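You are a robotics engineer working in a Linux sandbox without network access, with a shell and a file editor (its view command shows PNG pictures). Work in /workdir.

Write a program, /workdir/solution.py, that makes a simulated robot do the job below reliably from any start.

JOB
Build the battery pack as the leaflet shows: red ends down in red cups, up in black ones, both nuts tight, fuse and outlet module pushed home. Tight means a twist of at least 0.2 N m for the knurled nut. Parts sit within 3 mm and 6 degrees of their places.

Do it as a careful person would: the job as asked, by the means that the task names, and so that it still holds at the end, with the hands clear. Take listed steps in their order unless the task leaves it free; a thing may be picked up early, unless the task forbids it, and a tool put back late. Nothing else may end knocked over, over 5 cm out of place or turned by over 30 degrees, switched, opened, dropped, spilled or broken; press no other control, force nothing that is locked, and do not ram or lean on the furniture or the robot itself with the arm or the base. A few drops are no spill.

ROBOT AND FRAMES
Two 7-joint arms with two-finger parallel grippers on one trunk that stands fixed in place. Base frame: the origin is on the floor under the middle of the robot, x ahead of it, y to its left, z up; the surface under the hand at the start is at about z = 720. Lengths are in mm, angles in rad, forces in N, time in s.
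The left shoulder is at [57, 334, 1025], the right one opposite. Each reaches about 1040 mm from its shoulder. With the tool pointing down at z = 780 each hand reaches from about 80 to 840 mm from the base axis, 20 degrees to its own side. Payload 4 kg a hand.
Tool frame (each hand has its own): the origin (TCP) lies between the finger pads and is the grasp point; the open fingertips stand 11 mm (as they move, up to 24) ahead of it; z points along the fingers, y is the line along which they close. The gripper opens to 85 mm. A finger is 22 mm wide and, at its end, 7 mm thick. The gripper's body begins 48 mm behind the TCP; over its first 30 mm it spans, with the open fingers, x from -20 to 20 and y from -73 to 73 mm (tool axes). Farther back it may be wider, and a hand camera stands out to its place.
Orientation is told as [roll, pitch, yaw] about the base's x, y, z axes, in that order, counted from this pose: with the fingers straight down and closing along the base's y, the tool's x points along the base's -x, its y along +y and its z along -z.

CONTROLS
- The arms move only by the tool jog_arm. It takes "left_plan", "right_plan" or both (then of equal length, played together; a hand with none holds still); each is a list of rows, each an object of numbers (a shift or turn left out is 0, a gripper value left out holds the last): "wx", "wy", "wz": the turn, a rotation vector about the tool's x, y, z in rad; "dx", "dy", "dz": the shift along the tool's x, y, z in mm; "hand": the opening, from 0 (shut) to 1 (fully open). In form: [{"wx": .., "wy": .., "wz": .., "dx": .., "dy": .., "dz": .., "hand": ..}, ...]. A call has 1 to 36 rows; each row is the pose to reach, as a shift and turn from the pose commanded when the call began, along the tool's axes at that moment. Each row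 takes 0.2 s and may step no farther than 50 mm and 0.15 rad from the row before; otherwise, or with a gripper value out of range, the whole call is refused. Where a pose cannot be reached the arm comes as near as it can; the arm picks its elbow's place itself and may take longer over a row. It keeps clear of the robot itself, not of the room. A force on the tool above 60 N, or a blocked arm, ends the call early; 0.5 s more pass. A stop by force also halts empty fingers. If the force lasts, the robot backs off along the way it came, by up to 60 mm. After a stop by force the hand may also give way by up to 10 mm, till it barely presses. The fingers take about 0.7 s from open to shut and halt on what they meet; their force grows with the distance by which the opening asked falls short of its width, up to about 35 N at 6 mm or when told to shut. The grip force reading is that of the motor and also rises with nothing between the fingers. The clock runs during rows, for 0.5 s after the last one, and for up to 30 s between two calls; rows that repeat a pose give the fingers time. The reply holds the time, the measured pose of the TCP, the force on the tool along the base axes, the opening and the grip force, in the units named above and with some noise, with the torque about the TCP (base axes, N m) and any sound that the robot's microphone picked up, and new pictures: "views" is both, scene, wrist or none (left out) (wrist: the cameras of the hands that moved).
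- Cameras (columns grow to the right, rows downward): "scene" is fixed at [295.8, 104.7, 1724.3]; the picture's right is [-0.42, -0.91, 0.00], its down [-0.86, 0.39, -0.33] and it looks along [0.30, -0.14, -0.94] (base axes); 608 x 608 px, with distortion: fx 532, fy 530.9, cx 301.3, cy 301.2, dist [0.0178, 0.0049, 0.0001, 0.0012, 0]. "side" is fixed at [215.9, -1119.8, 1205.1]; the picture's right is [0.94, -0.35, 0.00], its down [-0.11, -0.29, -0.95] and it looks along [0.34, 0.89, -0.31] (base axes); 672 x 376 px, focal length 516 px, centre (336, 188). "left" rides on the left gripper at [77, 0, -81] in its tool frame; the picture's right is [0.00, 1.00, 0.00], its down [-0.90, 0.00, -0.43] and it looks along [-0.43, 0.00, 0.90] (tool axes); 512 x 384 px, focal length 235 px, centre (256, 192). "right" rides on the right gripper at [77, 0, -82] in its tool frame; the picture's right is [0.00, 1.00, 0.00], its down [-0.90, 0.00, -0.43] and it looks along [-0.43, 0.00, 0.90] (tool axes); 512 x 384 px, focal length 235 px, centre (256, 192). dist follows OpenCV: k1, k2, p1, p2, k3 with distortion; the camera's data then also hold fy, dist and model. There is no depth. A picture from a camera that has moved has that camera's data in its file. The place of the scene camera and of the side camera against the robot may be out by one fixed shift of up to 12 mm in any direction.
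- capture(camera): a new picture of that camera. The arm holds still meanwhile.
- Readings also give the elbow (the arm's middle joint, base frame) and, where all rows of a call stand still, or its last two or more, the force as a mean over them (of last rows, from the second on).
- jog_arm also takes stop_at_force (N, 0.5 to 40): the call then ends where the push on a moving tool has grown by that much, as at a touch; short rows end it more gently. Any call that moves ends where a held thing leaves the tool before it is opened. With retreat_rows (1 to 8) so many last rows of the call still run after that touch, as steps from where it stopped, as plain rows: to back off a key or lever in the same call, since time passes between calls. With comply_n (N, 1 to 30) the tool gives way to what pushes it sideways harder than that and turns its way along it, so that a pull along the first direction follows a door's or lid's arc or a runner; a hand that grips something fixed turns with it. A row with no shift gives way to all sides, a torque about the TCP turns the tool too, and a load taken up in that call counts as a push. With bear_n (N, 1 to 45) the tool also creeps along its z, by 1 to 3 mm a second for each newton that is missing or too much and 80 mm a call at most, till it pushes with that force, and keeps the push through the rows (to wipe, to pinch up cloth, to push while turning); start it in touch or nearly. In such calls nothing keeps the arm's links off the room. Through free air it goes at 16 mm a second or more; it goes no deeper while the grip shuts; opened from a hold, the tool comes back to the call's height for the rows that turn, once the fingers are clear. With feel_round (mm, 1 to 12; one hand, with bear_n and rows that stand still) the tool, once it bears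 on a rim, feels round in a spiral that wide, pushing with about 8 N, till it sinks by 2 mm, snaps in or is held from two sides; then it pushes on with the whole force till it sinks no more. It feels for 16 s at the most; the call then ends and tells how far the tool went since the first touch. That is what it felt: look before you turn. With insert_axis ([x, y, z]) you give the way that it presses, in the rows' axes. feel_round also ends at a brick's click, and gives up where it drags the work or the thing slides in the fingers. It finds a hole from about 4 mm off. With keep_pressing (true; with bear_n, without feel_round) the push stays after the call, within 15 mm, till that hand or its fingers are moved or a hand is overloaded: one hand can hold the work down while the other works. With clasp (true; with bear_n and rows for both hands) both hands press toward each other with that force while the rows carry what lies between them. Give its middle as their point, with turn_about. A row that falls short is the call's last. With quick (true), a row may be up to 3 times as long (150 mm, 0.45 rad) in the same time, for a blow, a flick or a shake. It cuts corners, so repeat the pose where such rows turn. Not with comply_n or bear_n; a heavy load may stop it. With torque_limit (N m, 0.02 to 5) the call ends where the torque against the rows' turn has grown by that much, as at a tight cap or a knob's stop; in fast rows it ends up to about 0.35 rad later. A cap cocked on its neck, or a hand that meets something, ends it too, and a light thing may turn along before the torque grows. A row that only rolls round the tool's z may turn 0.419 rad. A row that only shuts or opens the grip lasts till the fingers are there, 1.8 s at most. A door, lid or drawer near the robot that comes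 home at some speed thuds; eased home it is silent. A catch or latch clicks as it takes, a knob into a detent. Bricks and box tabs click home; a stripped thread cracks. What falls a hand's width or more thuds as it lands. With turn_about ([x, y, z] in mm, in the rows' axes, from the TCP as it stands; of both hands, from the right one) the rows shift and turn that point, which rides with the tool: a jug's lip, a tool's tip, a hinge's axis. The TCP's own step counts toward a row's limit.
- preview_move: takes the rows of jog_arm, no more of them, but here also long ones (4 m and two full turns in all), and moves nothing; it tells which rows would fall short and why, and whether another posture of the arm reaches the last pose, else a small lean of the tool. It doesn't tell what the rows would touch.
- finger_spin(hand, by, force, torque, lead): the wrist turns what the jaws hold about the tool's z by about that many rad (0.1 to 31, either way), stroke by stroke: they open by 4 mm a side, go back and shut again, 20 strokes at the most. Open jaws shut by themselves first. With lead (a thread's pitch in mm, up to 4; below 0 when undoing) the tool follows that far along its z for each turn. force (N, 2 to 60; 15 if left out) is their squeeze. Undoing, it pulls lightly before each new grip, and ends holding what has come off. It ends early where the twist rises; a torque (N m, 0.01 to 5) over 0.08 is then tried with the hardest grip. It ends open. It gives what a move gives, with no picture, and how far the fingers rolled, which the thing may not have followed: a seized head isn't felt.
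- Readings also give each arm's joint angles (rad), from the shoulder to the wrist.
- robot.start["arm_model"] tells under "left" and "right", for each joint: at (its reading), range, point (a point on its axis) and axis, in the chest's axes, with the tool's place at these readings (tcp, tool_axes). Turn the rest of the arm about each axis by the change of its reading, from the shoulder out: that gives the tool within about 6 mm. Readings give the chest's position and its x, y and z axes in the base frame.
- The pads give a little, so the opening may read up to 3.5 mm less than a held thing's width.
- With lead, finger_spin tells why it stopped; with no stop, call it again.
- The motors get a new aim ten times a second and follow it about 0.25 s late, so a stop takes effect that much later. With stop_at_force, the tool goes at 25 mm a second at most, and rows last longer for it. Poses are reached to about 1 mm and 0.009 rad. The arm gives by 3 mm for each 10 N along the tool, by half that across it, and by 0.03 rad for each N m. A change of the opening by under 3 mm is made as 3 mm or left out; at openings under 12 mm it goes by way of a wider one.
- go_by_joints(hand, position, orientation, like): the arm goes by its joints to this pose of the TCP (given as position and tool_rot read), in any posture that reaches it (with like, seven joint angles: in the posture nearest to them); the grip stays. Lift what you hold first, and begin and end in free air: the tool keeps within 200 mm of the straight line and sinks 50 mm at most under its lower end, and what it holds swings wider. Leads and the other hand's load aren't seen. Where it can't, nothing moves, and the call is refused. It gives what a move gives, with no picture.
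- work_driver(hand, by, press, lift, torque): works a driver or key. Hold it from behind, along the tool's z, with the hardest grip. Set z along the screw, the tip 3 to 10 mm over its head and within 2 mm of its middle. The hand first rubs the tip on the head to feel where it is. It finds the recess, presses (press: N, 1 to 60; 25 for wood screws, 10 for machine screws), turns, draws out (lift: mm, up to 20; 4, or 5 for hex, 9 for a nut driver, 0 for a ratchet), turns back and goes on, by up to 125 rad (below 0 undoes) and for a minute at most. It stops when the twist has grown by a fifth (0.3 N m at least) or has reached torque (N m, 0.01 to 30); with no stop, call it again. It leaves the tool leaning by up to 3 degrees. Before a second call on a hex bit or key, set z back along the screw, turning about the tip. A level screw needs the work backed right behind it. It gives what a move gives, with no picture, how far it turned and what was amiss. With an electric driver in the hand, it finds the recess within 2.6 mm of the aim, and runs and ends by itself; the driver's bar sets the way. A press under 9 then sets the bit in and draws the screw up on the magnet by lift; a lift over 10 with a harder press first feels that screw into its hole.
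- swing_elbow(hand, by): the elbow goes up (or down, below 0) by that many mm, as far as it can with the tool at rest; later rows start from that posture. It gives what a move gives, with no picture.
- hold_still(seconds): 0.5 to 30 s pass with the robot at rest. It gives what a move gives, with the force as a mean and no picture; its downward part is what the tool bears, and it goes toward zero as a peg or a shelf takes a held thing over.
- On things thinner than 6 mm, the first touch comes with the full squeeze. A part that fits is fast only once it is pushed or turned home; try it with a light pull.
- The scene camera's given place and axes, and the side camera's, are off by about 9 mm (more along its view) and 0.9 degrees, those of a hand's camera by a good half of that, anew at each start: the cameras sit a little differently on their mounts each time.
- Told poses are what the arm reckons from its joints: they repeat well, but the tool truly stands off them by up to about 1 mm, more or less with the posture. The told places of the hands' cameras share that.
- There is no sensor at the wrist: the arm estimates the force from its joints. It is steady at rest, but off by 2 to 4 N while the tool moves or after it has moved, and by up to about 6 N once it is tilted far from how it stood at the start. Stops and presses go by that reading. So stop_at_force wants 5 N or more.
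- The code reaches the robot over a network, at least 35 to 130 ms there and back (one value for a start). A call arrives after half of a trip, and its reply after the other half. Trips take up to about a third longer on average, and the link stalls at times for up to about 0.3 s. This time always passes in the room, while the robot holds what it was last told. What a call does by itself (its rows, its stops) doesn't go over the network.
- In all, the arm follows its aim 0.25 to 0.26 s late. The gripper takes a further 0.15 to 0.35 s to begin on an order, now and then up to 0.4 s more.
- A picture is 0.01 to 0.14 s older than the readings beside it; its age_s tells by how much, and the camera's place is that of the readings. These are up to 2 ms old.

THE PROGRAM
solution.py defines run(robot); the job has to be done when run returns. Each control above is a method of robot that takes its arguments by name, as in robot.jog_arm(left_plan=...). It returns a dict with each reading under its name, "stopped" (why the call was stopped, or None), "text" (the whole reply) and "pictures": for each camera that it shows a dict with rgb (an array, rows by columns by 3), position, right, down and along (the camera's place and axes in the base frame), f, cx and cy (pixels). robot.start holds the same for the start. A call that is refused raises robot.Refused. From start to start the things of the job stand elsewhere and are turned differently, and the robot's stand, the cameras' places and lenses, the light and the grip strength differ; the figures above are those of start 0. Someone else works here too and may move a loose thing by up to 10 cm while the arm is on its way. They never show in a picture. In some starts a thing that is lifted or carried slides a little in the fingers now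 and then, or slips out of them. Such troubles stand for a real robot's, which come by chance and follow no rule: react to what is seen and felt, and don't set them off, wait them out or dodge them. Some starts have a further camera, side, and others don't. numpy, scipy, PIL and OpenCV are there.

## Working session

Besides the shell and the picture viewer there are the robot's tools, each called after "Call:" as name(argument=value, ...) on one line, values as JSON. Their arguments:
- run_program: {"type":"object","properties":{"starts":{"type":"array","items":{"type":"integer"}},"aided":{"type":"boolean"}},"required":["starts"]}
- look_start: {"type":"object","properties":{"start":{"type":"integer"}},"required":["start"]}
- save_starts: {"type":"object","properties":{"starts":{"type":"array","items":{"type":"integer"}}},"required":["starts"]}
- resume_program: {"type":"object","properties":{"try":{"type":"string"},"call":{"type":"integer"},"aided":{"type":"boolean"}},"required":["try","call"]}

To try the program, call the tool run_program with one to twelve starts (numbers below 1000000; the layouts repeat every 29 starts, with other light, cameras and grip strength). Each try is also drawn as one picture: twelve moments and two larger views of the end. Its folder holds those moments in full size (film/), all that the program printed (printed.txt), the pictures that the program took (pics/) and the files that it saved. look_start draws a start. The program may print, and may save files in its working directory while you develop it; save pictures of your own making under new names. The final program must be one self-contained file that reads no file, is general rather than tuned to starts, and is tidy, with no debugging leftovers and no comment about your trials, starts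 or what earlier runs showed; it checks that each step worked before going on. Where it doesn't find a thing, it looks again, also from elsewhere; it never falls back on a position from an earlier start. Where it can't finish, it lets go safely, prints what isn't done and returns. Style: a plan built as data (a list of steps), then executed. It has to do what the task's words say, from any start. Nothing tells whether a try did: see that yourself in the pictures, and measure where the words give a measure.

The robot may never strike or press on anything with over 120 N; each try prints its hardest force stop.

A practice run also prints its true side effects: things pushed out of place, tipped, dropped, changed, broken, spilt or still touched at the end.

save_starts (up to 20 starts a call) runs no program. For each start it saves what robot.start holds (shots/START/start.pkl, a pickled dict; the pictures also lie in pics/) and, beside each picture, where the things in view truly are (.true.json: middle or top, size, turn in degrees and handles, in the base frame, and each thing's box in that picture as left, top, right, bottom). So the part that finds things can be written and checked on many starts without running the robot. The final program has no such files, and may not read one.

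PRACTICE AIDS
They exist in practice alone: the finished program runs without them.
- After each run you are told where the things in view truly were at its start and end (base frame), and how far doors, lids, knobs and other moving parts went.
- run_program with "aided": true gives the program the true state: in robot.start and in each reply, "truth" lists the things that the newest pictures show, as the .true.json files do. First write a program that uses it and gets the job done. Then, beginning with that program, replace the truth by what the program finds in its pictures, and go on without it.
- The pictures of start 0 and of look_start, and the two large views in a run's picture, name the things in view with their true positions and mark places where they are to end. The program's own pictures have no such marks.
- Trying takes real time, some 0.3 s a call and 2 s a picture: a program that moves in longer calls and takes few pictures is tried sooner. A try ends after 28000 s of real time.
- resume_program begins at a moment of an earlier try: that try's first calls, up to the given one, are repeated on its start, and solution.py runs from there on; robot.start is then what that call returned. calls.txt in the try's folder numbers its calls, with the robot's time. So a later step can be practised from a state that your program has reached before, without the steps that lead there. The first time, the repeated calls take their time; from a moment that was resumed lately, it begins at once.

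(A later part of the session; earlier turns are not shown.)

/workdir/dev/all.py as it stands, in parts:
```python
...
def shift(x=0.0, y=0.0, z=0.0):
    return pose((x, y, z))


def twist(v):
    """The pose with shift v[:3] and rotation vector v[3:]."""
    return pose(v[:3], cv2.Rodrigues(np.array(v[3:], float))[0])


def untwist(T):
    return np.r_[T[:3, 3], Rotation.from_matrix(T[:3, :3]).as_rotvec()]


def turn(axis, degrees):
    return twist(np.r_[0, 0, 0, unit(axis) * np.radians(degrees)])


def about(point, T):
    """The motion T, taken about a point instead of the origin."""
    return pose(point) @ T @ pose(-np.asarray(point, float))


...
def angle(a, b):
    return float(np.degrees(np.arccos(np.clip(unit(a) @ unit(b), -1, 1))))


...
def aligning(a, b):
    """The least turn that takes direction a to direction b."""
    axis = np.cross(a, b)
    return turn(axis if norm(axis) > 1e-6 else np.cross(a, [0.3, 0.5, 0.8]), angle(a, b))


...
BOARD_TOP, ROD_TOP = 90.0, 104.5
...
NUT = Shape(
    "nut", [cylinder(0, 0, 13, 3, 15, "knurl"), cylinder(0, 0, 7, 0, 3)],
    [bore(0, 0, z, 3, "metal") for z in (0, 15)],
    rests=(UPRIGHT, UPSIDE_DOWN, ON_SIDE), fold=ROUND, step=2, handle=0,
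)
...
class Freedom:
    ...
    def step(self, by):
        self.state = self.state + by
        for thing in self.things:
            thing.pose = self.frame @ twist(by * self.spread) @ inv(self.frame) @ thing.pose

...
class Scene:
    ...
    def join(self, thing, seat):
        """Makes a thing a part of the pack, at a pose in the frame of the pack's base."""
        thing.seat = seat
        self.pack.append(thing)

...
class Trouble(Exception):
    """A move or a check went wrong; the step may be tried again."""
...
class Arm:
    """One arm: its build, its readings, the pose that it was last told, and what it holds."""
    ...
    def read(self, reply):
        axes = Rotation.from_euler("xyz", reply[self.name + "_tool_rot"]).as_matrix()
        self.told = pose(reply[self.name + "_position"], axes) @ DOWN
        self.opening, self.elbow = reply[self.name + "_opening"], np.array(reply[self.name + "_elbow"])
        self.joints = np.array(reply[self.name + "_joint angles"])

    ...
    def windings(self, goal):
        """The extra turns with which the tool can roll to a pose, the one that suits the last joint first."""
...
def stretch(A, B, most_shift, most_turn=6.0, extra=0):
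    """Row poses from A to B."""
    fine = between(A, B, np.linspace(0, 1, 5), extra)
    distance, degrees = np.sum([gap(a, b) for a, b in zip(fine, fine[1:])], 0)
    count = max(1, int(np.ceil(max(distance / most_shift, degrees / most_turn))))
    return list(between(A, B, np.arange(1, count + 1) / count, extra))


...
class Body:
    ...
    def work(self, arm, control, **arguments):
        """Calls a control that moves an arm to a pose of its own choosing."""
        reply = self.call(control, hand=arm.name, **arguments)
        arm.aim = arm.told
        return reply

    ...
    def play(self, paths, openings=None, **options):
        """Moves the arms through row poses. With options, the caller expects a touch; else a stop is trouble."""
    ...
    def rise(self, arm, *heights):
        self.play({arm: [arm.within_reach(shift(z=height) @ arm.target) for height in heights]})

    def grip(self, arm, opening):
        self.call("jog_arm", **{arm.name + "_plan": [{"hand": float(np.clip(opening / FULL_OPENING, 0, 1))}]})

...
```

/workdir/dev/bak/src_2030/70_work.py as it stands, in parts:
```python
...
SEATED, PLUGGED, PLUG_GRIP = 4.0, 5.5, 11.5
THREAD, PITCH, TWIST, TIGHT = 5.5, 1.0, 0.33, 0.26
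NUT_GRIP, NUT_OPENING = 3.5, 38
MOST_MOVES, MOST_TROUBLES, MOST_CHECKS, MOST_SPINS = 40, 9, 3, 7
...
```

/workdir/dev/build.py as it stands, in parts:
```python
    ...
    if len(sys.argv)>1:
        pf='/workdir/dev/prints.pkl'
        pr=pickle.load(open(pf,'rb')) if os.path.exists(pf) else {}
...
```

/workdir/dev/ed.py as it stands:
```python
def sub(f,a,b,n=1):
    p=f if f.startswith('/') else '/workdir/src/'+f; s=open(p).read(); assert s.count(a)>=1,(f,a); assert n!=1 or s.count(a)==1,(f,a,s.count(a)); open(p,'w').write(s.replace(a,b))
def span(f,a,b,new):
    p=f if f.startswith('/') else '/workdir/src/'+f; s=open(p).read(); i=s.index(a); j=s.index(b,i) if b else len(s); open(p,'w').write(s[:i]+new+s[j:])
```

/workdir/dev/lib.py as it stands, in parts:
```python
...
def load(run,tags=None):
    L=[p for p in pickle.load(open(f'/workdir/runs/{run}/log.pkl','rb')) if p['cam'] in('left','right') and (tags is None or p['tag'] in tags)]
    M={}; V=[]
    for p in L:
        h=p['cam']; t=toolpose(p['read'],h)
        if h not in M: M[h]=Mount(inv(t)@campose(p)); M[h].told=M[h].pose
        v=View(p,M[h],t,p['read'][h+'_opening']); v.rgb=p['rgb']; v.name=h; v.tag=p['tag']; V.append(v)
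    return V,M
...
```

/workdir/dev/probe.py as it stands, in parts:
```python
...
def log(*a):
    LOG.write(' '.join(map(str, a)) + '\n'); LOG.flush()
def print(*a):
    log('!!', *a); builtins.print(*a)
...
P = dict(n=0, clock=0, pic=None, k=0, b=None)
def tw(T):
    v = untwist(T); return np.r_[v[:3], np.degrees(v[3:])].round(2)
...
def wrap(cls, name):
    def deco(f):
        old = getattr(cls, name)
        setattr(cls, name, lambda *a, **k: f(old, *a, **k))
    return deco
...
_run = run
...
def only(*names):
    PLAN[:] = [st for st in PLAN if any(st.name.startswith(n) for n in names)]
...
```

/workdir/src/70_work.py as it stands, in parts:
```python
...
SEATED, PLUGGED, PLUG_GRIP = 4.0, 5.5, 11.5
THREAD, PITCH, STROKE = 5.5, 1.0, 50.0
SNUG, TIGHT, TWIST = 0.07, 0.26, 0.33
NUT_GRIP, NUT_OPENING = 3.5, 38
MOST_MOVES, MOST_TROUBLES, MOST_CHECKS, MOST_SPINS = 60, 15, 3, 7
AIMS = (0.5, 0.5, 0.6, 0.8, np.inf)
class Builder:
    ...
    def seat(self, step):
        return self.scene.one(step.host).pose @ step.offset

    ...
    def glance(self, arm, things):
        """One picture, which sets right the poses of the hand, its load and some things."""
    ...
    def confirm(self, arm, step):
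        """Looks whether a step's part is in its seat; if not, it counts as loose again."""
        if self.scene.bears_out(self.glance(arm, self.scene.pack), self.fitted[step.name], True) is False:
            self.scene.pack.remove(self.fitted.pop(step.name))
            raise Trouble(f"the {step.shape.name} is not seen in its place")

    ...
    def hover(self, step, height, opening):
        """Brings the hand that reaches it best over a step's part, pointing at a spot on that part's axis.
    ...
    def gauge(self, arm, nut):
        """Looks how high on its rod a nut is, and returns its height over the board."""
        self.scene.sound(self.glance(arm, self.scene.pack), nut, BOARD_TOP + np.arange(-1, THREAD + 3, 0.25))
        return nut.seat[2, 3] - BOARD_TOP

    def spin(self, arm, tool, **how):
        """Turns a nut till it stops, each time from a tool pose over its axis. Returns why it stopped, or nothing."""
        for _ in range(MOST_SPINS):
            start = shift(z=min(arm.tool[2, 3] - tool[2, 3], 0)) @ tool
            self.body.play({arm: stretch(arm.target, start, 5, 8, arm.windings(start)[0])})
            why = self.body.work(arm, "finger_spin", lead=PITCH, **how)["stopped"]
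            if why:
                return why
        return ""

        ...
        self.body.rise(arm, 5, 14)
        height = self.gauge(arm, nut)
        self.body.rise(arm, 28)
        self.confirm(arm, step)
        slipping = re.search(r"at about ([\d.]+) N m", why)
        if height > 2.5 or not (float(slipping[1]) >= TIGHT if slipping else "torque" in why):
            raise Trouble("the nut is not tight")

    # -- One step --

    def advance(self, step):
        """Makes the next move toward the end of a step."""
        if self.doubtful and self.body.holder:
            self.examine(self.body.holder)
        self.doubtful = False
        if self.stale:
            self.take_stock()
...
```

```bash
cd /workdir; cat dev/ed.py; cat > dev/e58.py <<'EOF'
import sys; sys.path.insert(0,'/workdir/dev')
s=open('/workdir/src/70_work.py').read()
a=s.index('    def spin(self'); b=s.index('    # -- One step --')
s=s[:a]+'''    def run_down(self, arm, tool, middle, height):
        """Turns a nut most of the way down with a hand that has to lean.

        Rolling about its own axis, such a hand would drag the pack. Here it swings about the nut's.
        """
        leaning = about(middle, twist(1.6 * untwist(aligning(-Z, tool[:3, 2])))) @ aligning(tool[:3, 2], -Z, middle) @ tool
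        for depth in np.arange(0, height - PITCH / 2, PITCH / 4):
            stroke = [shift(z=-depth) @ about(middle, turn(Z, degrees)) @ leaning for degrees in np.linspace(45, -45, 13)]
            self.body.play({arm: stretch(arm.target, stroke[0], 10, 8) + stroke[:1]})
            self.body.grip(arm, 2 * NUT.high[0] - 3)
            stopped = self.body.play({arm: stroke[1:]}, torque_limit=TIGHT)["stopped"]
            self.body.grip(arm, NUT_OPENING)
            if stopped:
                break

    def tighten(self, step):
        nut = self.fitted[step.name]
        arm, tool = self.hover(step, NUT_GRIP, NUT_OPENING)
        height = min(self.gauge(arm, nut), THREAD)
        tool = shift(z=BOARD_TOP - nut.seat[2, 3] + height) @ tool
        self.body.play({arm: [shift(z=z) @ tool for z in (9, 5, 2, 0)]}, stop_at_force=10)
        if angle(tool[:3, 2], -Z) > 1:
            self.run_down(arm, tool, nut.middle, height)
        for _ in range(MOST_SPINS):
            self.body.play({arm: stretch(arm.target, shift(z=arm.tool[2, 3] - tool[2, 3]) @ tool, 5, 8, arm.windings(tool)[0])})
            why = self.body.work(arm, "finger_spin", by=31, force=15, torque=TWIST, lead=PITCH)["stopped"] or ""
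            if why:
                break
        self.body.rise(arm, 5, 14)
        height = self.gauge(arm, nut)
        self.body.rise(arm, 28)
        self.confirm(arm, step)
        slipping = re.search(r"at about ([\\d.]+) N m", why)
        if height > 2.5 or not (float(slipping[1]) >= TIGHT if slipping else "torque" in why):
            raise Trouble("the nut is not tight")

'''+s[b:]
s=s.replace("leaning = about(middle, twist(1.6 * untwist(aligning(-Z, tool[:3, 2])))) @ aligning(tool[:3, 2], -Z, middle) @ tool","leaning = about(middle, twist(0.6 * untwist(aligning(-Z, tool[:3, 2])))) @ tool")
s=s.replace('''THREAD, PITCH, STROKE = 5.5, 1.0, 50.0
SNUG, TIGHT, TWIST = 0.07, 0.26, 0.33
''','''THREAD, PITCH, TWIST, TIGHT = 5.5, 1.0, 0.33, 0.26
''')
open('/workdir/src/70_work.py','w').write(s)
EOF
python dev/e58.py
cat > dev/x9.py <<'EOF'

def _show(b, arm):
    e = arm.error; b.glance(arm, b.scene.pack); arm.error = e
    log('   SPUN base', tw(b.scene.pack[0].pose)[[0, 1, 5]], 'lean %.1f padtilt %.1f' % (angle(arm.tool[:3, 2], -Z), np.degrees(arm.tool[2, 1])))
@wrap(Body, 'work')
def _(old, self, arm, control, **k):
    r = old(self, arm, control, **k)
    if control == 'finger_spin': _show(P['b'], arm)
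    return r
@wrap(Builder, 'run_down')
def _(old, self, arm, *a):
    old(self, arm, *a); _show(self, arm)
@wrap(Body, 'play')
def _(old, self, paths, *a, **k):
    r = old(self, paths, *a, **k)
    if 'torque_limit' in k: log('      torque', r['right_ft_torque'], r['left_ft_torque'])
    return r
def experiment(s, robot):
    only('nut 1'); _run(robot)
EOF
python dev/build.py x9.py 020_start77 452
```

```text
def sub(f,a,b,n=1):
    p=f if f.startswith('/') else '/workdir/src/'+f; s=open(p).read(); assert s.count(a)>=1,(f,a); assert n!=1 or s.count(a)==1,(f,a,s.count(a)); open(p,'w').write(s.replace(a,b))
def span(f,a,b,new):
    p=f if f.startswith('/') else '/workdir/src/'+f; s=open(p).read(); i=s.index(a); j=s.index(b,i) if b else len(s); open(p,'w').write(s[:i]+new+s[j:])
```

Call:
resume_program(try="020_start77", call=452)

```text
start 77: the program ran to its end; ended at 849 s after 42 calls; force stops 0; side effects: none; picture: runs/022_start77/film.png
truly, at the start (base frame, mm): lithium cell middle [588.0, 300.0, 764.0], turned 15.0 degrees; lithium cell middle [641.0, 196.0, 764.0], turned 133.0 degrees; lithium cell middle [624.0, 107.0, 764.0], turned -113.0 degrees; lithium cell middle [864.0, 78.0, 729.0], turned -92.0 degrees; lithium cell middle [753.0, 139.0, 764.0], turned -8.0 degrees; lithium cell middle [750.0, 207.0, 764.0], turned -111.0 degrees; lithium cell middle [515.0, 175.0, 764.0], turned -138.0 degrees; lithium cell middle [668.0, 87.0, 764.0], turned -6.0 degrees; spacer sleeve middle [653.0, 299.0, 760.0], turned 94.0 degrees; spacer sleeve middle [788.0, 168.0, 760.0], turned 81.0 degrees; cell holder middle [550.0, 40.0, 750.0], turned -90.0 degrees; red link middle [621.0, -217.0, 737.0], turned -15.0 degrees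; blue link middle [770.0, -320.0, 737.0], turned -90.0 degrees; black link middle [770.0, -390.0, 737.0], turned -90.0 degrees; protection board middle [670.0, -350.0, 752.0], turned -90.0 degrees; knurled nut middle [550.0, -120.0, 739.0], turned -90.0 degrees
truly, at the end (base frame, mm): lithium cell middle [699.0, -103.0, 773.0], turned -11.0 degrees; lithium cell middle [700.0, -129.0, 773.0], turned 125.0 degrees; lithium cell middle [696.0, -48.0, 773.0], turned -36.0 degrees; lithium cell middle [697.0, -76.0, 773.0], turned 177.0 degrees; spacer sleeve middle [719.0, -166.0, 769.0], turned 114.0 degrees; cell holder middle [716.0, -88.0, 806.0], turned -87.0 degrees; protection board middle [716.0, -87.0, 828.0], turned -88.0 degrees; knurled nut middle [712.0, -10.0, 829.0], turned -133.0 degrees; knurled nut middle [536.0, -233.0, 739.0], turned -81.0 degrees; pack fuse middle [512.0, -408.0, 740.0], turned 166.0 degrees; outlet module middle [520.0, -343.0, 747.0], turned -9.0 degrees; blue cloth middle [823.0, 419.0, 741.0], its own corners [[896.0, 507.0, 721.0], [788.0, 486.0, 721.0], [766.0, 328.0, 721.0], [941.0, 424.0, 735.0]], 22% lying open
END t849 calls 494
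```

```bash
cd /workdir; cut -c1-240 runs/022_start77/log.txt
```

```text
start None True
STEP nut 1 t0 call 452
   #454 t630.2 jog_arm {'quick': True} R [718.  -12.6 877.2] r3 e[-0.2  0.3 -0.1]/0.11 F[-2.4 -2.3  1.9] o37.2 q7 0.4 E[ 417 -157 1166]
   v1 follow base merit 0.52 moved [0.42 0.22 0.  ] 0.13 err [ 0.04  0.02 -0.39]
   #456 t631.7 jog_arm  R [719.  -12.7 866.5] r3 e[ 0.2 -0.   0.1]/0.33 F[-2.1 -1.3  0.7] o37.2
   v2 follow base merit 0.51 moved [ 0.03 -0.26  0.  ] 0.03 err [ 0.02  0.   -0.16]
   GAUGE 5.75 base [720.03 -90.33 732.     0.     0.     0.04]
   #458 t633.6 jog_arm {'stop_at_force': 10} R [718.4 -12.6 853.4] r4 e[-0.4  0.1 -0. ]/0.08 F[-1.8 -1.   0.1] o37.2
   #459 t635.6 jog_arm  R [719.  -13.5 854. ] r7 e[-0.2  0.5  0.6]/0.29 F[-2.1 -1.2 -0.4] o37.2
   #460 t637.0 jog_arm  R [719.3 -13.5 853.9] r1 e[0.2 0.3 0.3]/0.17 F[-1.5 -1.  -0.2] o25.6
   #461 t639.9 jog_arm {'torque_limit': 0.26} R [718.3 -11.5 853.4] r12 e[-0.   0.1  0. ]/0.34 F[-2.2 -0.3  0.5] o25.6
      torque [0.06, -0.33, -0.08] [0.34, 0.04, -0.09]
   #462 t641.1 jog_arm  R [718.2 -11.4 853.5] r1 e[-0.1  0.2  0.1]/0.36 F[-1.   0.4  0.3] o37.6
   #463 t644.3 jog_arm  R [719.6 -13.9 852.8] r13 e[ 0.4  0.1 -0.3]/0.23 F[-0.2 -0.1  1.1] o37.6
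   #464 t645.7 jog_arm  R [719.6 -13.9 852.7] r1 e[ 0.2  0.  -0.3]/0.14 F[-0.1  0.   1.2] o25.6
   #465 t648.7 jog_arm {'torque_limit': 0.26} R [717.9 -11.6 852.7] r12 e[-0.4 -0.  -0.4]/0.26 F[-1.1  0.2  0.5] o25.6
      torque [0.14, -0.23, 0.06] [0.15, 0.07, -0.11]
   #466 t649.9 jog_arm  R [718.3 -11.5 853.3] r1 e[-0.   0.1  0.2]/0.11 F[-0.8  0.   0.1] o38.4
   #467 t653.0 jog_arm  R [719.3 -14.3 852.3] r13 e[ 0.1 -0.3 -0.6]/0.30 F[-1.8 -1.6  0.4] o38.4
   #468 t654.6 jog_arm  R [719.3 -14.3 852.3] r1 e[ 0.1 -0.2 -0.3]/0.18 F[-1.5 -1.6  0.3] o25.6
   #469 t657.6 jog_arm {'torque_limit': 0.26} R [717.5 -11.6 852.3] r12 e[-0.8 -0.  -0.6]/0.15 F[-1.9 -0.4 -0.7] o25.6
      torque [0.27, -0.24, 0.11] [0.06, 0.07, -0.1]
   #470 t658.8 jog_arm  R [717.7 -11.5 853.8] r1 e[-0.6  0.1  0.9]/0.15 F[-1.1 -0.7 -0.5] o38.4
   #471 t662.0 jog_arm  R [719.1 -13.9 852.7] r13 e[-0.1  0.1  0.1]/0.28 F[-1.4 -1.  -1. ] o38.4
   #472 t663.6 jog_arm  R [719.3 -13.9 852.9] r1 e[0.1 0.  0.3]/0.17 F[-0.9 -0.7 -0.9] o25.6
   #473 t666.5 jog_arm {'torque_limit': 0.26} R [718.1 -11.6 852.6] r12 e[-0.2 -0.  -0. ]/0.32 F[-0.1  0.8 -0.4] o25.6
      torque [0.13, -0.32, 0.01] [0.0, 0.01, -0.08]
   #474 t667.7 jog_arm  R [718.1 -11.7 852.6] r1 e[-0.2 -0.1 -0. ]/0.34 F[-0.6 -0.4 -0.7] o37.6
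   #475 t670.9 jog_arm  R [719.  -13.8 853. ] r13 e[-0.2  0.2  0.6]/0.23 F[-1.9 -1.1 -0.4] o37.6
   #476 t672.3 jog_arm  R [719.5 -13.8 852.9] r1 e[0.4 0.1 0.3]/0.17 F[-0.9 -0.5  0. ] o25.6
   #477 t675.8 jog_arm {'torque_limit': 0.26} R [718.3 -12.4 852.6] r12 e[-0.  -0.8  0.2]/32.88 F[-0.6 -1.6 -2.3] o25.2
      > stopped in row 9 (right hand): the torque grew by the amount asked {} 
      torque [0.33, -0.28, 0.07] [0.06, 0.01, -0.09]
   #478 t676.9 jog_arm  R [718.2 -12.5 852.4] r1 e[-0.1 -0.1 -0.2]/0.00 F[-1.1 -1.7 -2.4] o37.6
   v3 follow base merit 0.47 moved [0.05 0.28 0.  ] 0.05 err [ 0.15  0.05 -0.9 ]
   SPUN base [720.09 -90.06   0.08] lean 4.6 padtilt 1.4
   #480 t678.4 jog_arm  R [718.6 -12.8 852.3] r2 e[-0.2 -0.1 -0.1]/0.25 F[-1.5 -1.7 -0.8] o37.6
   #481 t742.4 finger_spin {'hand': 'right', 'by': 31, 'force': 15, 'torque': 0.33, 'lead': 1.0} R [715.7 -10.6 848.8]  F[-0.7 -1.   0.5] o39.1 q7 -2.8 E[ 413 -144 1158]
      >  {'fingers rolled': 15.708, 'strokes': 6} 
   v4 follow base merit 0.53 moved [-2.68  0.78  0.  ] 1.27 err [0.04 0.03 0.4 ]
   SPUN base [717.4  -89.27   1.35] lean 3.0 padtilt -1.0
   #483 t748.1 jog_arm  R [719.4 -12.4 848.7] r23 e[ 0.6  0.3 -0.1]/0.45 F[-1.1 -0.5 -0.6] o39.1
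   #484 t808.5 finger_spin {'hand': 'right', 'by': 31, 'force': 15, 'torque': 0.33, 'lead': 1.0} R [713.   -9.9 847.4]  F[-2.1 -0.6 -2.1] o38.9 q7 -1.2 E[ 416 -154 1164]
      >  {'fingers rolled': 10.978, 'strokes': 6} 
   v5 follow base merit 0.51 moved [-2.83  0.65  0.  ] 2.59 err [ 0.   -0.04 -0.3 ]
   SPUN base [714.57 -88.63   3.94] lean 2.9 padtilt -2.7
   #486 t812.1 jog_arm  R [717.8 -11.2 847. ] r12 e[-1.   1.5 -0.4]/0.18 F[-0.9  2.6 -1.2] o38.9
   #487 t842.3 finger_spin {'hand': 'right', 'by': 31, 'force': 15, 'torque': 0.33, 'lead': 1.0} R [711.9 -10.4 847.4]  F[-1.  -1.9 -0.3] o38.4 q7 0.6 E[ 419 -170 1176]
      > the twist at the wrist rose to the torque asked for {'fingers rolled': 3.805, 'strokes': 4} 
   v6 follow base merit 0.60 moved [1.2  0.54 0.  ] 1.40 err [ 0.05  0.05 -0.46]
   SPUN base [715.78 -88.08   2.54] lean 3.7 padtilt 2.1
   #489 t843.6 jog_arm  R [711.4 -10.7 861. ] r2 e[-0.5 -0.3 -0.4]/0.14 F[-1.4 -0.5 -0.5] o38.4
   v7 follow base merit 0.63 moved [-0.19 -0.13  0.  ] 0.04 err [ 0.06  0.04 -0.49]
   GAUGE 0.75 base [715.59 -88.21 732.     0.     0.     2.59]
   #491 t844.7 jog_arm  R [711.3 -10.5 889.4] r1 e[-0.4  0.   0.2]/0.09 F[-1.3 -0.1 -1.7] o38.4
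   v8 follow base merit 0.65 moved [-0.34  0.31  0.  ] 0.08 err [ 0.06  0.05 -0.5 ]
   v8 bears nut True share 1.00 [0.85 0.97] [712. -10. 830.]
   #494 t848.8 jog_arm {'quick': True} L [450.7 469.6 980.3] r9 e[ 0.7 -0.4  0.3]/0.39 F[-0.8  0.8  1. ] o85.2 q7 1.0 E[ 219  299 1413] R [ 453.  -470.   980.2] r9 e[ 3.1 -0.   0.7]/0.34 F[ 0.  -1.2  0.7] o38.4 q7 0.7 E[ 186 -375 1424]
END t849 calls 494
```

```bash
cd /workdir; grep -h GAUGE runs/019*/log.txt runs/020*/log.txt | awk '{print $2}' | paste - - | sort | uniq -c
python - <<'EOF'
import sys; sys.path.insert(0,'dev')
from ed import *
sub('70_work.py','np.arange(0, height - PITCH / 2, PITCH / 4)','np.arange(0, height - PITCH, PITCH / 4)')
sub('70_work.py','torque_limit=TIGHT)','torque_limit=2 * TIGHT)')
EOF
python dev/build.py x9.py 020_start77 452
```

```text
      2 -1.00	7.25
      2 5.50	-0.25
      3 5.50	0.25
      1 5.50	0.50
      1 5.50	2.00
      1 5.75	-0.25
      4 5.75	-0.50
      1 5.75	-1.00
      1 5.75	0.00
      4 5.75	0.25
      2 5.75	0.50
      3 5.75	0.75
      2 5.75	1.00
      1 5.75	1.25
      1 6.00	-0.50
      2 6.00	-0.75
      1 6.00	0.25
      2 6.00	0.50
      2 6.00	0.75
      2 6.00	1.00
      1 6.25	1.75
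      1 6.50	0.50
      2 6.50	0.75
      1 6.75	0.50
      2 6.75	1.00
```

Call:
resume_program(try="020_start77", call=452)

```text
start 77: the program ran to its end; ended at 953 s after 133 calls; force stops 0; side effects: none; picture: runs/023_start77/film.png
truly, at the start (base frame, mm): lithium cell middle [588.0, 300.0, 764.0], turned 15.0 degrees; lithium cell middle [641.0, 196.0, 764.0], turned 133.0 degrees; lithium cell middle [624.0, 107.0, 764.0], turned -113.0 degrees; lithium cell middle [864.0, 78.0, 729.0], turned -92.0 degrees; lithium cell middle [753.0, 139.0, 764.0], turned -8.0 degrees; lithium cell middle [750.0, 207.0, 764.0], turned -111.0 degrees; lithium cell middle [515.0, 175.0, 764.0], turned -138.0 degrees; lithium cell middle [668.0, 87.0, 764.0], turned -6.0 degrees; spacer sleeve middle [653.0, 299.0, 760.0], turned 94.0 degrees; spacer sleeve middle [788.0, 168.0, 760.0], turned 81.0 degrees; cell holder middle [550.0, 40.0, 750.0], turned -90.0 degrees; red link middle [621.0, -217.0, 737.0], turned -15.0 degrees; blue link middle [770.0, -320.0, 737.0], turned -90.0 degrees; black link middle [770.0, -390.0, 737.0], turned -90.0 degrees; protection board middle [670.0, -350.0, 752.0], turned -90.0 degrees; knurled nut middle [550.0, -120.0, 739.0], turned -90.0 degrees
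truly, at the end (base frame, mm): lithium cell middle [694.0, -95.0, 773.0], turned -9.0 degrees; lithium cell middle [696.0, -121.0, 773.0], turned 127.0 degrees; lithium cell middle [688.0, -41.0, 773.0], turned -33.0 degrees; lithium cell middle [691.0, -68.0, 773.0], turned 179.0 degrees; spacer sleeve middle [717.0, -158.0, 769.0], turned 117.0 degrees; cell holder middle [710.0, -79.0, 806.0], turned -85.0 degrees; blue link middle [710.0, -80.0, 811.0], turned 95.0 degrees; protection board middle [710.0, -80.0, 828.0], turned -84.0 degrees; knurled nut middle [703.0, -2.0, 829.0], turned -130.0 degrees; knurled nut middle [536.0, -233.0, 739.0], turned -81.0 degrees; pack fuse middle [512.0, -408.0, 740.0], turned 166.0 degrees; outlet module middle [520.0, -343.0, 747.0], turned -9.0 degrees; blue cloth middle [823.0, 419.0, 741.0], its own corners [[896.0, 507.0, 721.0], [788.0, 486.0, 721.0], [766.0, 328.0, 721.0], [941.0, 424.0, 735.0]], 22% lying open
nut 1: the nut is not tight
END t953 calls 585
```

```bash
cd /workdir; grep -v "jog_arm  R" runs/023_start77/log.txt | cut -c1-200
```

```text
start None True
STEP nut 1 t0 call 452
   #454 t630.1 jog_arm {'quick': True} R [718.  -12.5 878.4] r3 e[-0.2  0.4  1.1]/0.40 F[-1.8 -2.1  0.9] o37.2 q7 0.4 E[ 415 -157 1171]
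   v1 follow base merit 0.52 moved [0.52 0.39 0.  ] 0.13 err [-0.03 -0.01  0.08]
   v2 follow base merit 0.52 moved [-0.08 -0.28  0.  ] 0.06 err [ 0.02  0.   -0.13]
   GAUGE 6.25 base [720.02 -90.19 732.     0.     0.     0.07]
   #458 t633.3 jog_arm {'stop_at_force': 10} R [718.5 -12.7 852.9] r4 e[-0.3 -0.1 -0.1]/0.21 F[-1.5 -0.4  0.5] o37.2
   #461 t640.4 jog_arm {'torque_limit': 0.52} R [718.  -11.5 852. ] r12 e[-0.3 -0.1 -0.9]/0.30 F[-2.6 -0.4 -1.7] o25.6
      torque [0.11, -0.48, -0.04] [0.19, 0.05, -0.13]
   #465 t649.7 jog_arm {'torque_limit': 0.52} R [717.9 -11.4 851.9] r12 e[-0.4  0.  -0.8]/0.19 F[-2.2  0.1 -0.3] o25.6
      torque [0.13, -0.29, 0.02] [0.23, 0.12, -0.12]
   #469 t658.3 jog_arm {'torque_limit': 0.52} R [717.7 -11.4 851.8] r12 e[-0.6  0.  -0.6]/0.30 F[-1.5 -0.6 -0.9] o25.6
      torque [0.41, -0.41, 0.03] [0.1, 0.14, -0.09]
   #473 t667.4 jog_arm {'torque_limit': 0.52} R [716.8 -11.6 851.6] r12 e[-1.5 -0.2 -0.6]/0.26 F[-4.  -0.9 -0.8] o25.6
      torque [0.34, -0.19, 0.18] [0.21, 0.18, -0.1]
   #477 t676.2 jog_arm {'torque_limit': 0.52} R [717.7 -11.5 851.1] r12 e[-0.6 -0.1 -0.8]/0.48 F[-3.4 -0.4 -0.9] o25.2
      torque [0.39, -0.27, 0.17] [0.27, 0.29, -0.09]
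   #481 t685.0 jog_arm {'torque_limit': 0.52} R [718.  -11.1 850.8] r12 e[-0.3  0.3 -0.9]/0.35 F[-3.8  2.3 -0.7] o25.2
      torque [0.01, -0.36, -0.14] [0.23, 0.2, -0.08]
   #485 t693.9 jog_arm {'torque_limit': 0.52} R [717.9 -11.3 851.5] r12 e[-0.4  0.1  0.1]/0.33 F[-1.6 -0.7 -1.1] o25.2
      torque [0.24, -0.51, -0.05] [0.23, 0.25, -0.02]
   #489 t702.8 jog_arm {'torque_limit': 0.52} R [717.  -11.4 851. ] r12 e[-1.3  0.  -0.2]/0.26 F[-3.6 -1.8 -0.9] o25.2
      torque [0.32, -0.35, -0.01] [0.23, 0.14, -0.02]
   #493 t711.5 jog_arm {'torque_limit': 0.52} R [717.4 -11.5 850. ] r12 e[-0.9 -0.1 -0.9]/0.61 F[-3.1  0.9 -0.3] o25.2
      torque [0.17, -0.22, 0.06] [0.25, 0.12, -0.03]
   #497 t720.1 jog_arm {'torque_limit': 0.52} R [717.5 -11.4 850.6] r12 e[-0.8  0.  -0.1]/0.22 F[-4.3 -0.3  1.1] o25.2
      torque [0.25, -0.54, 0.03] [0.26, 0.11, -0.03]
   #501 t729.5 jog_arm {'torque_limit': 0.52} R [717.6 -11.4 849.9] r12 e[-0.7  0.  -0.5]/0.35 F[-2.5  1.  -1.7] o25.2
      torque [0.21, -0.19, 0.04] [0.21, 0.09, -0.04]
   #505 t739.0 jog_arm {'torque_limit': 0.52} R [717.9 -11.1 850.1] r12 e[-0.4  0.3 -0.1]/0.28 F[-1.4 -1.4  1.7] o25.2
      torque [0.35, -0.32, 0.05] [0.2, 0.06, -0.09]
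   #509 t747.9 jog_arm {'torque_limit': 0.52} R [717.5 -11.2 849.7] r12 e[-0.8  0.2 -0.2]/0.14 F[-2.5 -1.3 -0.5] o25.2
      torque [0.36, -0.57, -0.04] [0.31, 0.12, -0.08]
   #513 t757.4 jog_arm {'torque_limit': 0.52} R [718.  -11.1 848.6] r12 e[-0.3  0.3 -1.1]/0.48 F[-2.6 -1.1 -1.8] o25.2
      torque [0.45, -0.3, 0.05] [0.21, 0.2, -0.09]
   #517 t767.3 jog_arm {'torque_limit': 0.52} R [717.8 -11.  848.5] r12 e[-0.5  0.4 -0.9]/0.40 F[-4.2  0.9  0. ] o25.2
      torque [0.26, -0.57, -0.06] [0.27, 0.31, -0.09]
   #521 t776.0 jog_arm {'torque_limit': 0.52} R [717.4 -10.8 849.5] r12 e[-0.9  0.6  0.3]/0.49 F[-3.8  1.   1.1] o25.2
      torque [0.03, -0.3, -0.02] [0.27, 0.33, -0.1]
   #525 t784.8 jog_arm {'torque_limit': 0.52} R [717.1 -10.7 849. ] r12 e[-1.2  0.7  0.1]/0.20 F[-4.6 -0.4 -0.2] o25.2
      torque [0.31, -0.35, 0.1] [0.16, 0.23, -0.09]
   #529 t793.7 jog_arm {'torque_limit': 0.52} R [717.6 -10.7 848. ] r12 e[-0.7  0.7 -0.7]/0.44 F[-2.2  0.2 -1. ] o25.2
      torque [0.2, -0.05, 0.08] [0.13, 0.16, -0.06]
   v3 follow base merit 0.58 moved [0.16 0.63 0.  ] 0.28 err [ 0.14  0.06 -0.79]
   SPUN base [720.18 -89.56  -0.21] lean 4.9 padtilt 1.5
   #533 t862.9 finger_spin {'hand': 'right', 'by': 31, 'force': 15, 'torque': 0.33, 'lead': 1.0} R [717.7 -12.4 847.9]  F[ 0.4 -1.9 -0.7] o39.1 q7 -1.1 E[ 417 -152 1159]
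      >  {'fingers rolled': 7.47, 'strokes': 8} 
   v4 follow base merit 0.32 moved [-6.42  1.71  0.  ] 2.68 err [0.   0.03 0.28]
   SPUN base [713.76 -87.85   2.47] lean 3.2 padtilt -2.9
   #536 t891.6 finger_spin {'hand': 'right', 'by': 31, 'force': 15, 'torque': 0.33, 'lead': 1.0} R [702.2 -10.6 849. ]  F[-1.5 -0.4 -0.6] o59.2 q7 -1.9 E[ 402 -142 1182]
      > the twist at the wrist rose to the torque asked for {'fingers rolled': 2.862, 'strokes': 3} 
   v5 follow base merit 0.35 moved [-3.37  6.47  0.  ] 2.86 err [-0.   -0.02 -0.47]
   SPUN base [710.4  -81.39   5.33] lean 2.6 padtilt -2.4
   v6 follow base merit 0.47 moved [-0.22  1.    0.  ] 0.07 err [ 0.01 -0.04 -0.39]
   GAUGE 3.50 base [710.18 -80.38 732.     0.     0.     5.4 ]
   v7 follow base merit 0.52 moved [ 0.06 -0.02  0.  ] 0.04 err [-0.01 -0.03 -0.34]
   v7 bears nut True share 1.00 [0.37 0.42] [703.  -3. 833.]
!! nut 1: the nut is not tight
   #544 t900.7 jog_arm {'quick': True} L [553.2 272.1 948.3] r16 e[-0.6 -0.9 -0.3]/0.48 F[-0.8  0.3 -0.9] o85.2 q7 3.0 E[ 272  316 1388] R [612.3 -96.1 941.6] r16 e[-0.2  0.6  0.9]/0.21 F[-0.2 -1.4  0
   #545 t902.3 swing_elbow {'hand': 'right', 'by': 300} R [612.2 -95.2 941.2]  F[-0.7 -2.4  0.2] o85.2 q7 1.4 E[ 333 -237 1331]
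   #546 t903.2 jog_arm {'quick': True} L [553.7 272.9 948.5] r2 e[-0.1 -0.1 -0.1]/0.41 F[ 0.5 -0.3  1. ] o85.2 q7 3.0 E[ 272  319 1388] R [ 601.5 -108.   941. ] r2 e[ 0.2 -0.5  0.4]/0.43 F[-1.5 -1.  -
   #550 t907.7 jog_arm {'quick': True} L [601.2  -6.7 941.9] r16 e[ 0.  -0.2 -0.1]/0.14 F[-1.6 -1.6  0.6] o85.2 q7 1.9 E[ 300  108 1290] R [ 571.9 -286.3  944.6] r16 e[-0.4 -0.5 -0.2]/0.52 F[-2.8 -1.3
   #551 t910.2 jog_arm {'quick': True} L [601.2  -6.7 942. ] r9 e[ 0.  -0.2 -0. ]/0.14 F[ 0.2 -1.4 -0.1] o85.2 q7 1.9 E[ 300  108 1290] R [ 556.5 -386.   947.2] r9 e[ 0.5 -0.   0.2]/0.00 F[-1.4  1.  -
   #555 t914.1 jog_arm {'quick': True} L [711.9  69.5 956.7] r14 e[-0.2  0.1  0.4]/0.15 F[-0.4  0.3  2.8] o85.2 q7 0.5 E[ 289  131 1316] R [ 728.1 -394.3  953.1] r14 e[ 1.   0.5 -0.8]/0.50 F[-2.9 -0.2
   #559 t916.7 jog_arm {'quick': True} L [728.9 286.  956.2] r4 e[ 0.4 -0.2 -0.1]/0.19 F[-1.8  0.3  1.6] o85.2 q7 0.5 E[ 315  183 1325] R [ 709.8 -180.5  954.8] r4 e[-0.2 -1.7  0.9]/0.29 F[-2.8  0.3 -
   #563 t919.6 jog_arm {'quick': True} L [558.7 196.5 958.2] r6 e[0.6 0.3 0. ]/0.19 F[-0.1  0.4  1. ] o85.2 q7 0.3 E[ 173  147 1386] R [ 689.2 -181.   947.3] r6 e[-0.2  0.4  0.3]/0.21 F[-0.2  0.3 -0.2
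   #567 t922.5 jog_arm {'quick': True} L [691.1  68.  948.4] r8 e[-0.5 -0.4 -0.2]/0.27 F[0.4 0.2 0.6] o85.2 q7 1.3 E[ 394  162 1219] R [ 556.1 -305.2  956.6] r8 e[-0.5 -0.4  0.6]/0.27 F[-2.9  0.2 -0.5
STOCK missing [] fuse[ 512 -408  740]/90 nut[ 536 -233  740] outl[ 520 -343  748]
   #571 t928.8 jog_arm {'quick': True} L [702.2  -1.4 875.6] r5 e[-0.1  0.7 -0.2]/0.31 F[0.8 0.3 1.6] o37.6 q7 0.1 E[ 403  127 1159]
   v20 follow base merit 0.51 moved [ 0.31 -0.5   0.  ] 0.09 err [ 0.08 -0.01 -0.97]
   #573 t930.4 jog_arm  L [702.9  -3.2 864.2] r3 e[ 0.1 -0.7  0.3]/0.12 F[-0.6 -0.3  2.5] o37.6
   v21 follow base merit 0.52 moved [-0.04 -0.1   0.  ] 0.04 err [ 0.08 -0.   -1.08]
   GAUGE 1.00 base [710.53 -80.58 732.     0.     0.     5.34]
   #575 t932.1 jog_arm {'stop_at_force': 10} L [702.9  -2.4 850.5] r4 e[ 0.1  0.1 -0.2]/0.09 F[-1.2 -0.4  0.3] o37.6
   v22 follow base merit 0.53 moved [0.19 0.4  0.  ] 0.03 err [ 0.04  0.01 -0.72]
   SPUN base [710.72 -80.17   5.36] lean 1.4 padtilt -0.1
   #577 t933.2 jog_arm  L [703.   -2.3 850.7] r1 e[0.2 0.2 0.2]/0.09 F[-1.1 -0.4  0.3] o37.6
   #578 t946.3 finger_spin {'hand': 'left', 'by': 31, 'force': 15, 'torque': 0.33, 'lead': 1.0} L [703.1  -1.6 850.7]  F[-1.1 -0.1  0. ] o38.4 q7 0.6 E[ 408  127 1147]
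      > the twist at the wrist rose to the torque asked for {'fingers rolled': 0.384, 'strokes': 2} 
   v23 follow base merit 0.48 moved [-0.04 -0.39  0.  ] 0.07 err [ 0.04 -0.03 -0.99]
   SPUN base [710.69 -80.57   5.29] lean 1.5 padtilt -0.7
   #580 t947.6 jog_arm  L [702.7  -2.1 864.4] r2 e[-0.4 -0.5 -0.3]/0.07 F[-0.4 -1.8  0.5] o38.4
   v24 follow base merit 0.49 moved [ 0.05 -0.34  0.  ] 0.01 err [ 0.08 -0.05 -1.26]
   GAUGE 1.75 base [710.73 -80.91 732.     0.     0.     5.3 ]
   #582 t948.6 jog_arm  L [702.8  -0.8 891.1] r1 e[-0.2  1.  -1.5]/0.45 F[-0.2  0.2 -1.1] o38.4
   v25 follow base merit 0.51 moved [-0.55  0.19  0.  ] 0.02 err [ 0.1  -0.06 -0.95]
   v25 bears nut True share 1.00 [0.57 0.49] [703.  -3. 831.]
   #585 t952.7 jog_arm {'quick': True} L [449.8 468.4 980.2] r9 e[-0.1 -1.6  1.1]/0.18 F[-0.3 -1.1 -0.3] o38.4 q7 1.0 E[ 221  289 1412] R [ 450.2 -469.7  979.8] r9 e[0.2 0.3 0.1]/0.19 F[ 0.   0.7 -0.6
END t953 calls 585
```

```bash
cd /workdir; grep -A1 "finger_spin\|SPUN\|GAUGE" runs/021_start77/log.txt | grep -v "follow\|^--\|jog_arm" | cut -c1-200; python - <<'EOF'
import pickle,sys
sys.path.insert(0,'/workdir/dev')
import numpy as np
st=pickle.load(open('/workdir/shots/1/start.pkl','rb'))
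exec(''.join(open(f).read() for f in sorted(__import__('glob').glob('/workdir/src/*.py'))))
a=Arm('right',st); print(a.upper,a.fore,a.hand,a.shoulder, st['arm_model']['right']['range'])
EOF
```

```text
   GAUGE 5.75 base [719.97 -90.13 732.     0.     0.     0.03]
   #460 t711.0 finger_spin {'hand': 'right', 'lead': 1.0, 'by': 31, 'force': 8, 'torque': 0.07} R [715.9 -11.3 850.4]  F[-0.5 -1.5 -0.4] o38.4 q7 -1.2 E[ 417 -155 1161]
      >  {'fingers rolled': 12.008, 'strokes': 8} 
   SPUN base [717.88 -89.47   1.66] lean 3.1 padtilt -2.9 
   #463 t781.1 finger_spin {'hand': 'right', 'lead': 1.0, 'by': 31, 'force': 8, 'torque': 0.07} R [708.9 -11.3 847.8]  F[-0.2 -1.2 -0.4] o38.4 q7 -2.7 E[ 406 -143 1174]
      >  {'fingers rolled': 12.566, 'strokes': 7} 
   SPUN base [715.19 -88.38   2.95] lean 2.9 padtilt -0.9 
   #466 t842.6 finger_spin {'hand': 'right', 'lead': 1.0, 'by': 31, 'force': 8, 'torque': 0.07} R [710.7  -9.9 847.2]  F[-0.8 -0.9 -1. ] o38.4 q7 2.1 E[ 427 -172 1158]
      > the twist at the wrist rose to the torque asked for {'fingers rolled': 5.48, 'strokes': 7} 
   SPUN base [714.8  -87.48   3.12] lean 2.4 padtilt 1.8 
   #469 t851.9 finger_spin {'hand': 'right', 'lead': 1.0, 'by': 0.87, 'force': 15, 'torque': 0.33} R [716.7  -8.4 848. ]  F[-0.8  0.   0.8] o37.9 q7 -0.1 E[ 423 -164 1158]
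      >  {'fingers rolled': 0.873, 'strokes': 1} 
   SPUN base [719.14 -86.63   0.52] lean 3.4 padtilt -0.8 
   #472 t860.8 finger_spin {'hand': 'right', 'lead': 1.0, 'by': 0.87, 'force': 15, 'torque': 0.33} R [715.9  -9.7 848.3]  F[-2. -2. -1.] o38.4 q7 -0.1 E[ 423 -162 1157]
      >  {'fingers rolled': 0.873, 'strokes': 1} 
   SPUN base [719.88 -86.4   -0.23] lean 3.0 padtilt -0.3 
   #475 t869.7 finger_spin {'hand': 'right', 'lead': 1.0, 'by': 0.87, 'force': 15, 'torque': 0.33} R [715.9 -11.6 849.2]  F[-2.7 -0.8 -1.2] o38.9 q7 -0.1 E[ 422 -166 1164]
      >  {'fingers rolled': 0.873, 'strokes': 1} 
   SPUN base [720.32 -86.3   -0.45] lean 3.3 padtilt -0.8 
   #478 t878.5 finger_spin {'hand': 'right', 'lead': 1.0, 'by': 0.87, 'force': 15, 'torque': 0.33} R [716.8 -10.9 850.2]  F[-0.2 -0.3  0.6] o38.4 q7 -0.1 E[ 424 -162 1153]
      >  {'fingers rolled': 0.873, 'strokes': 1} 
   SPUN base [720.57 -86.27  -0.72] lean 2.9 padtilt -0.1 
   #481 t887.0 finger_spin {'hand': 'right', 'lead': 1.0, 'by': 0.87, 'force': 15, 'torque': 0.33} R [718.2 -10.5 851.2]  F[-1.1 -0.4  0. ] o38.4 q7 -0.1 E[ 424 -162 1152]
      >  {'fingers rolled': 0.873, 'strokes': 1} 
   SPUN base [720.97 -86.27  -0.88] lean 3.0 padtilt -0.4 
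   #484 t895.6 finger_spin {'hand': 'right', 'lead': 1.0, 'by': 0.87, 'force': 15, 'torque': 0.33} R [717.8 -11.  851.9]  F[-1.1 -1.4  1.1] o38.9 q7 -0.1 E[ 424 -161 1152]
      >  {'fingers rolled': 0.873, 'strokes': 1} 
   SPUN base [721.14 -85.94  -1.21] lean 3.0 padtilt -0.1 
   #487 t904.4 finger_spin {'hand': 'right', 'lead': 1.0, 'by': 0.87, 'force': 15, 'torque': 0.33} R [718.1 -11.7 852.5]  F[-0.6 -0.9 -1.4] o38.4 q7 -0.1 E[ 423 -164 1157]
      >  {'fingers rolled': 0.873, 'strokes': 1} 
   SPUN base [721.09 -85.84  -1.05] lean 3.3 padtilt -0.5 
   GAUGE 0.50 base [721.1  -85.69 732.     0.    -0.    -1.  ]
   GAUGE 1.00 base [721.1  -85.69 732.     0.    -0.    -1.09]
   #527 t956.9 finger_spin {'hand': 'right', 'lead': 1.0, 'by': 31, 'force': 8, 'torque': 0.07} R [721.6  -8.  849.2]  F[-1.4 -0.5 -1.1] o38.4 q7 0.0 E[ 427 -164 1147]
      > the twist at the wrist rose to the torque asked for {'fingers rolled': 0.209, 'strokes': 2} 
   SPUN base [721.26 -85.65  -1.13] lean 3.6 padtilt 0.3 
   #530 t973.1 finger_spin {'hand': 'right', 'lead': 1.0, 'by': 0.87, 'force': 15, 'torque': 0.33} R [721.  -9. 849.]  F[-0.6 -0.4 -1.8] o39.1 q7 0.1 E[ 427 -165 1147]
      > the twist at the wrist rose to the torque asked for {'fingers rolled': 0.367, 'strokes': 2} 
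   SPUN base [721.02 -85.72  -1.21] lean 3.4 padtilt 0.2 
   GAUGE 1.00 base [721.22 -85.41 732.     0.    -0.    -1.14]
420.7856182370981 314.3587703055115 309.50000731897796 [  60.  -330.  1024.8] [[-3.05433, 3.05433], [-2.19911, 2.19911], [-3.05433, 3.05433], [0.03491, 2.53073], [-3.05433, 3.05433], [-2.04204, 2.04204], [-3.05433, 3.05433]]
```

```bash
cd /workdir; python - <<'EOF'
import sys; sys.path.insert(0,'dev')
from ed import *
span('70_work.py','    def run_down(self','        self.body.rise(arm, 5, 14)','''    def spin(self, arm, tool, height):
        """Turns a nut down from a height till it stops; `tool` is where the hand is then. Returns why it stopped.

        A hand that has to lean would rock the pack in long strokes. It makes short ones, in which its pads stay upright.
        """
        lean, turns = angle(tool[:3, 2], -Z), 0.0
        by, back = (STROKE / lean, STROKE / lean / 2) if lean > 1.2 else (31, 0)
        for _ in range(MOST_SPINS):
            start = shift(z=max(height - turns * PITCH, 0)) @ tool @ turn(Z, -np.degrees(back))
            self.body.play({arm: stretch(arm.target, start, 5, 8, arm.windings(start)[0])})
            reply = self.body.work(arm, "finger_spin", by=by, force=15, torque=TWIST, lead=PITCH)
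            turns += reply["fingers rolled"] / (2 * np.pi)
            if reply["stopped"] or turns * PITCH > 2 * THREAD:
                break
        return reply["stopped"] or ""

    def tighten(self, step):
        nut = self.fitted[step.name]
        arm, tool = self.hover(step, NUT_GRIP, NUT_OPENING)
        height = np.clip(self.gauge(arm, nut), 0, THREAD)
        tool = shift(z=BOARD_TOP - nut.seat[2, 3]) @ tool
        self.body.play({arm: [shift(z=height + z) @ tool for z in (9, 5, 2, 0)]}, stop_at_force=10)
        why = self.spin(arm, tool, height)
''')
sub('70_work.py','THREAD, PITCH, TWIST, TIGHT = 5.5, 1.0, 0.33, 0.26','THREAD, PITCH, STROKE, TWIST, TIGHT = 5.5, 1.0, 3.2, 0.33, 0.26')
sub('70_work.py','MOST_SPINS = 60, 15, 3, 7','MOST_SPINS = 60, 15, 3, 80')
EOF
sed -n '/def hover/,/def press_home/p;/def gauge/,/# -- One step/p' src/70_work.py; grep -n "def sound" -A22 src/40_scene.py
```

```text
    def hover(self, step, height, opening):
        """Brings the hand that reaches it best over a step's part, pointing at a spot on that part's axis.

        Returns the arm, and its pose with the fingertips at that spot.
        """
        def pointing(attitude):
            tips = apply(self.fitted[step.name].pose, height * Z)
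            return pose(tips, attitude[:3, :3]) @ shift(z=-fingertip(opening))

        options = []
        for arm, heading in itertools.product(self.body.arms, range(0, 360, 15)):
            tool = pointing(arm.within_reach(shift(z=3) @ pointing(facing(heading, 0))))
            cost = arm.strain(tool) + angle(tool[:3, 2], -Z) / 2 + 40 * abs(tool[2, 1]) + gap(arm.tool, tool)[0] / 1000
            options.append((cost + self.relief().crowding(shift(z=3)[None] @ tool, opening)[0].clip(0, 9), arm, tool))
        _, arm, tool = min(options, key=lambda option: option[0])
        self.body.travel({arm: (shift(z=24) @ tool, opening)}, self.relief())
        self.glance(arm, self.scene.pack)
        self.body.play({arm: [arm.within_reach(shift(z=z) @ pointing(tool)) for z in (20, 16, 13)]})
        return arm, pointing(tool)

    def press_home(self, step):
    def gauge(self, arm, nut):
        """Looks how high on its rod a nut is, and returns its height over the board."""
        self.scene.sound(self.glance(arm, self.scene.pack), nut, BOARD_TOP + np.arange(-1, THREAD + 3, 0.25))
        return nut.seat[2, 3] - BOARD_TOP

    def spin(self, arm, tool, height):
        """Turns a nut down from a height till it stops; `tool` is where the hand is then. Returns why it stopped.

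        A hand that has to lean would rock the pack in long strokes. It makes short ones, in which its pads stay upright.
        """
        lean, turns = angle(tool[:3, 2], -Z), 0.0
        by, back = (STROKE / lean, STROKE / lean / 2) if lean > 1.2 else (31, 0)
        for _ in range(MOST_SPINS):
            start = shift(z=max(height - turns * PITCH, 0)) @ tool @ turn(Z, -np.degrees(back))
            self.body.play({arm: stretch(arm.target, start, 5, 8, arm.windings(start)[0])})
            reply = self.body.work(arm, "finger_spin", by=by, force=15, torque=TWIST, lead=PITCH)
            turns += reply["fingers rolled"] / (2 * np.pi)
            if reply["stopped"] or turns * PITCH > 2 * THREAD:
                break
        return reply["stopped"] or ""

    def tighten(self, step):
        nut = self.fitted[step.name]
        arm, tool = self.hover(step, NUT_GRIP, NUT_OPENING)
        height = np.clip(self.gauge(arm, nut), 0, THREAD)
        tool = shift(z=BOARD_TOP - nut.seat[2, 3]) @ tool
        self.body.play({arm: [shift(z=height + z) @ tool for z in (9, 5, 2, 0)]}, stop_at_force=10)
        why = self.spin(arm, tool, height)
        self.body.rise(arm, 5, 14)
        height = self.gauge(arm, nut)
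        self.body.rise(arm, 28)
        self.confirm(arm, step)
        slipping = re.search(r"at about ([\d.]+) N m", why)
        if height > 2.5 or not (float(slipping[1]) >= TIGHT if slipping else "torque" in why):
            raise Trouble("the nut is not tight")

    # -- One step --
295:    def sound(self, view, thing, heights):
296-        """Seats a thing of the pack at that one of some heights over the base's foot which a view bears out best."""
297-        rises = np.array([shift(z=height - thing.seat[2, 3]) for height in heights])
298-        thing.seat = rises[Trace(view, thing, Solids(self.solids(thing))).rate(rises).argmax()] @ thing.seat
299-        self.tidy_pack()
300-
301-    def fit_load(self, views, load):
302-        """Fits a held part to the view of its own hand, and to any from the other hand.
303-
304-        Returns a merit and a pose in the tool frame for each of two cases: it lies as it was gripped, or it has slid.
305-        """
306-        hand, opening, outside = views[0].hand, views[0].opening, views[1:]
307-        frame, gripped = hand @ shift(z=fingertip(opening) - 8), hand @ load.gripped
308-        others = Solids(self.solids() + moved(hand, gripper(opening)[:11] if outside else []))
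309-
310-        def traces(guess):
311-            for view in views:
312-                trace = Trace(view, guess, others)
313-                if len(trace.rows) >= 8:
314-                    yield trace
315-
316-        def settle(start, spread):
317-            guess = Thing(load.shape, start)
```

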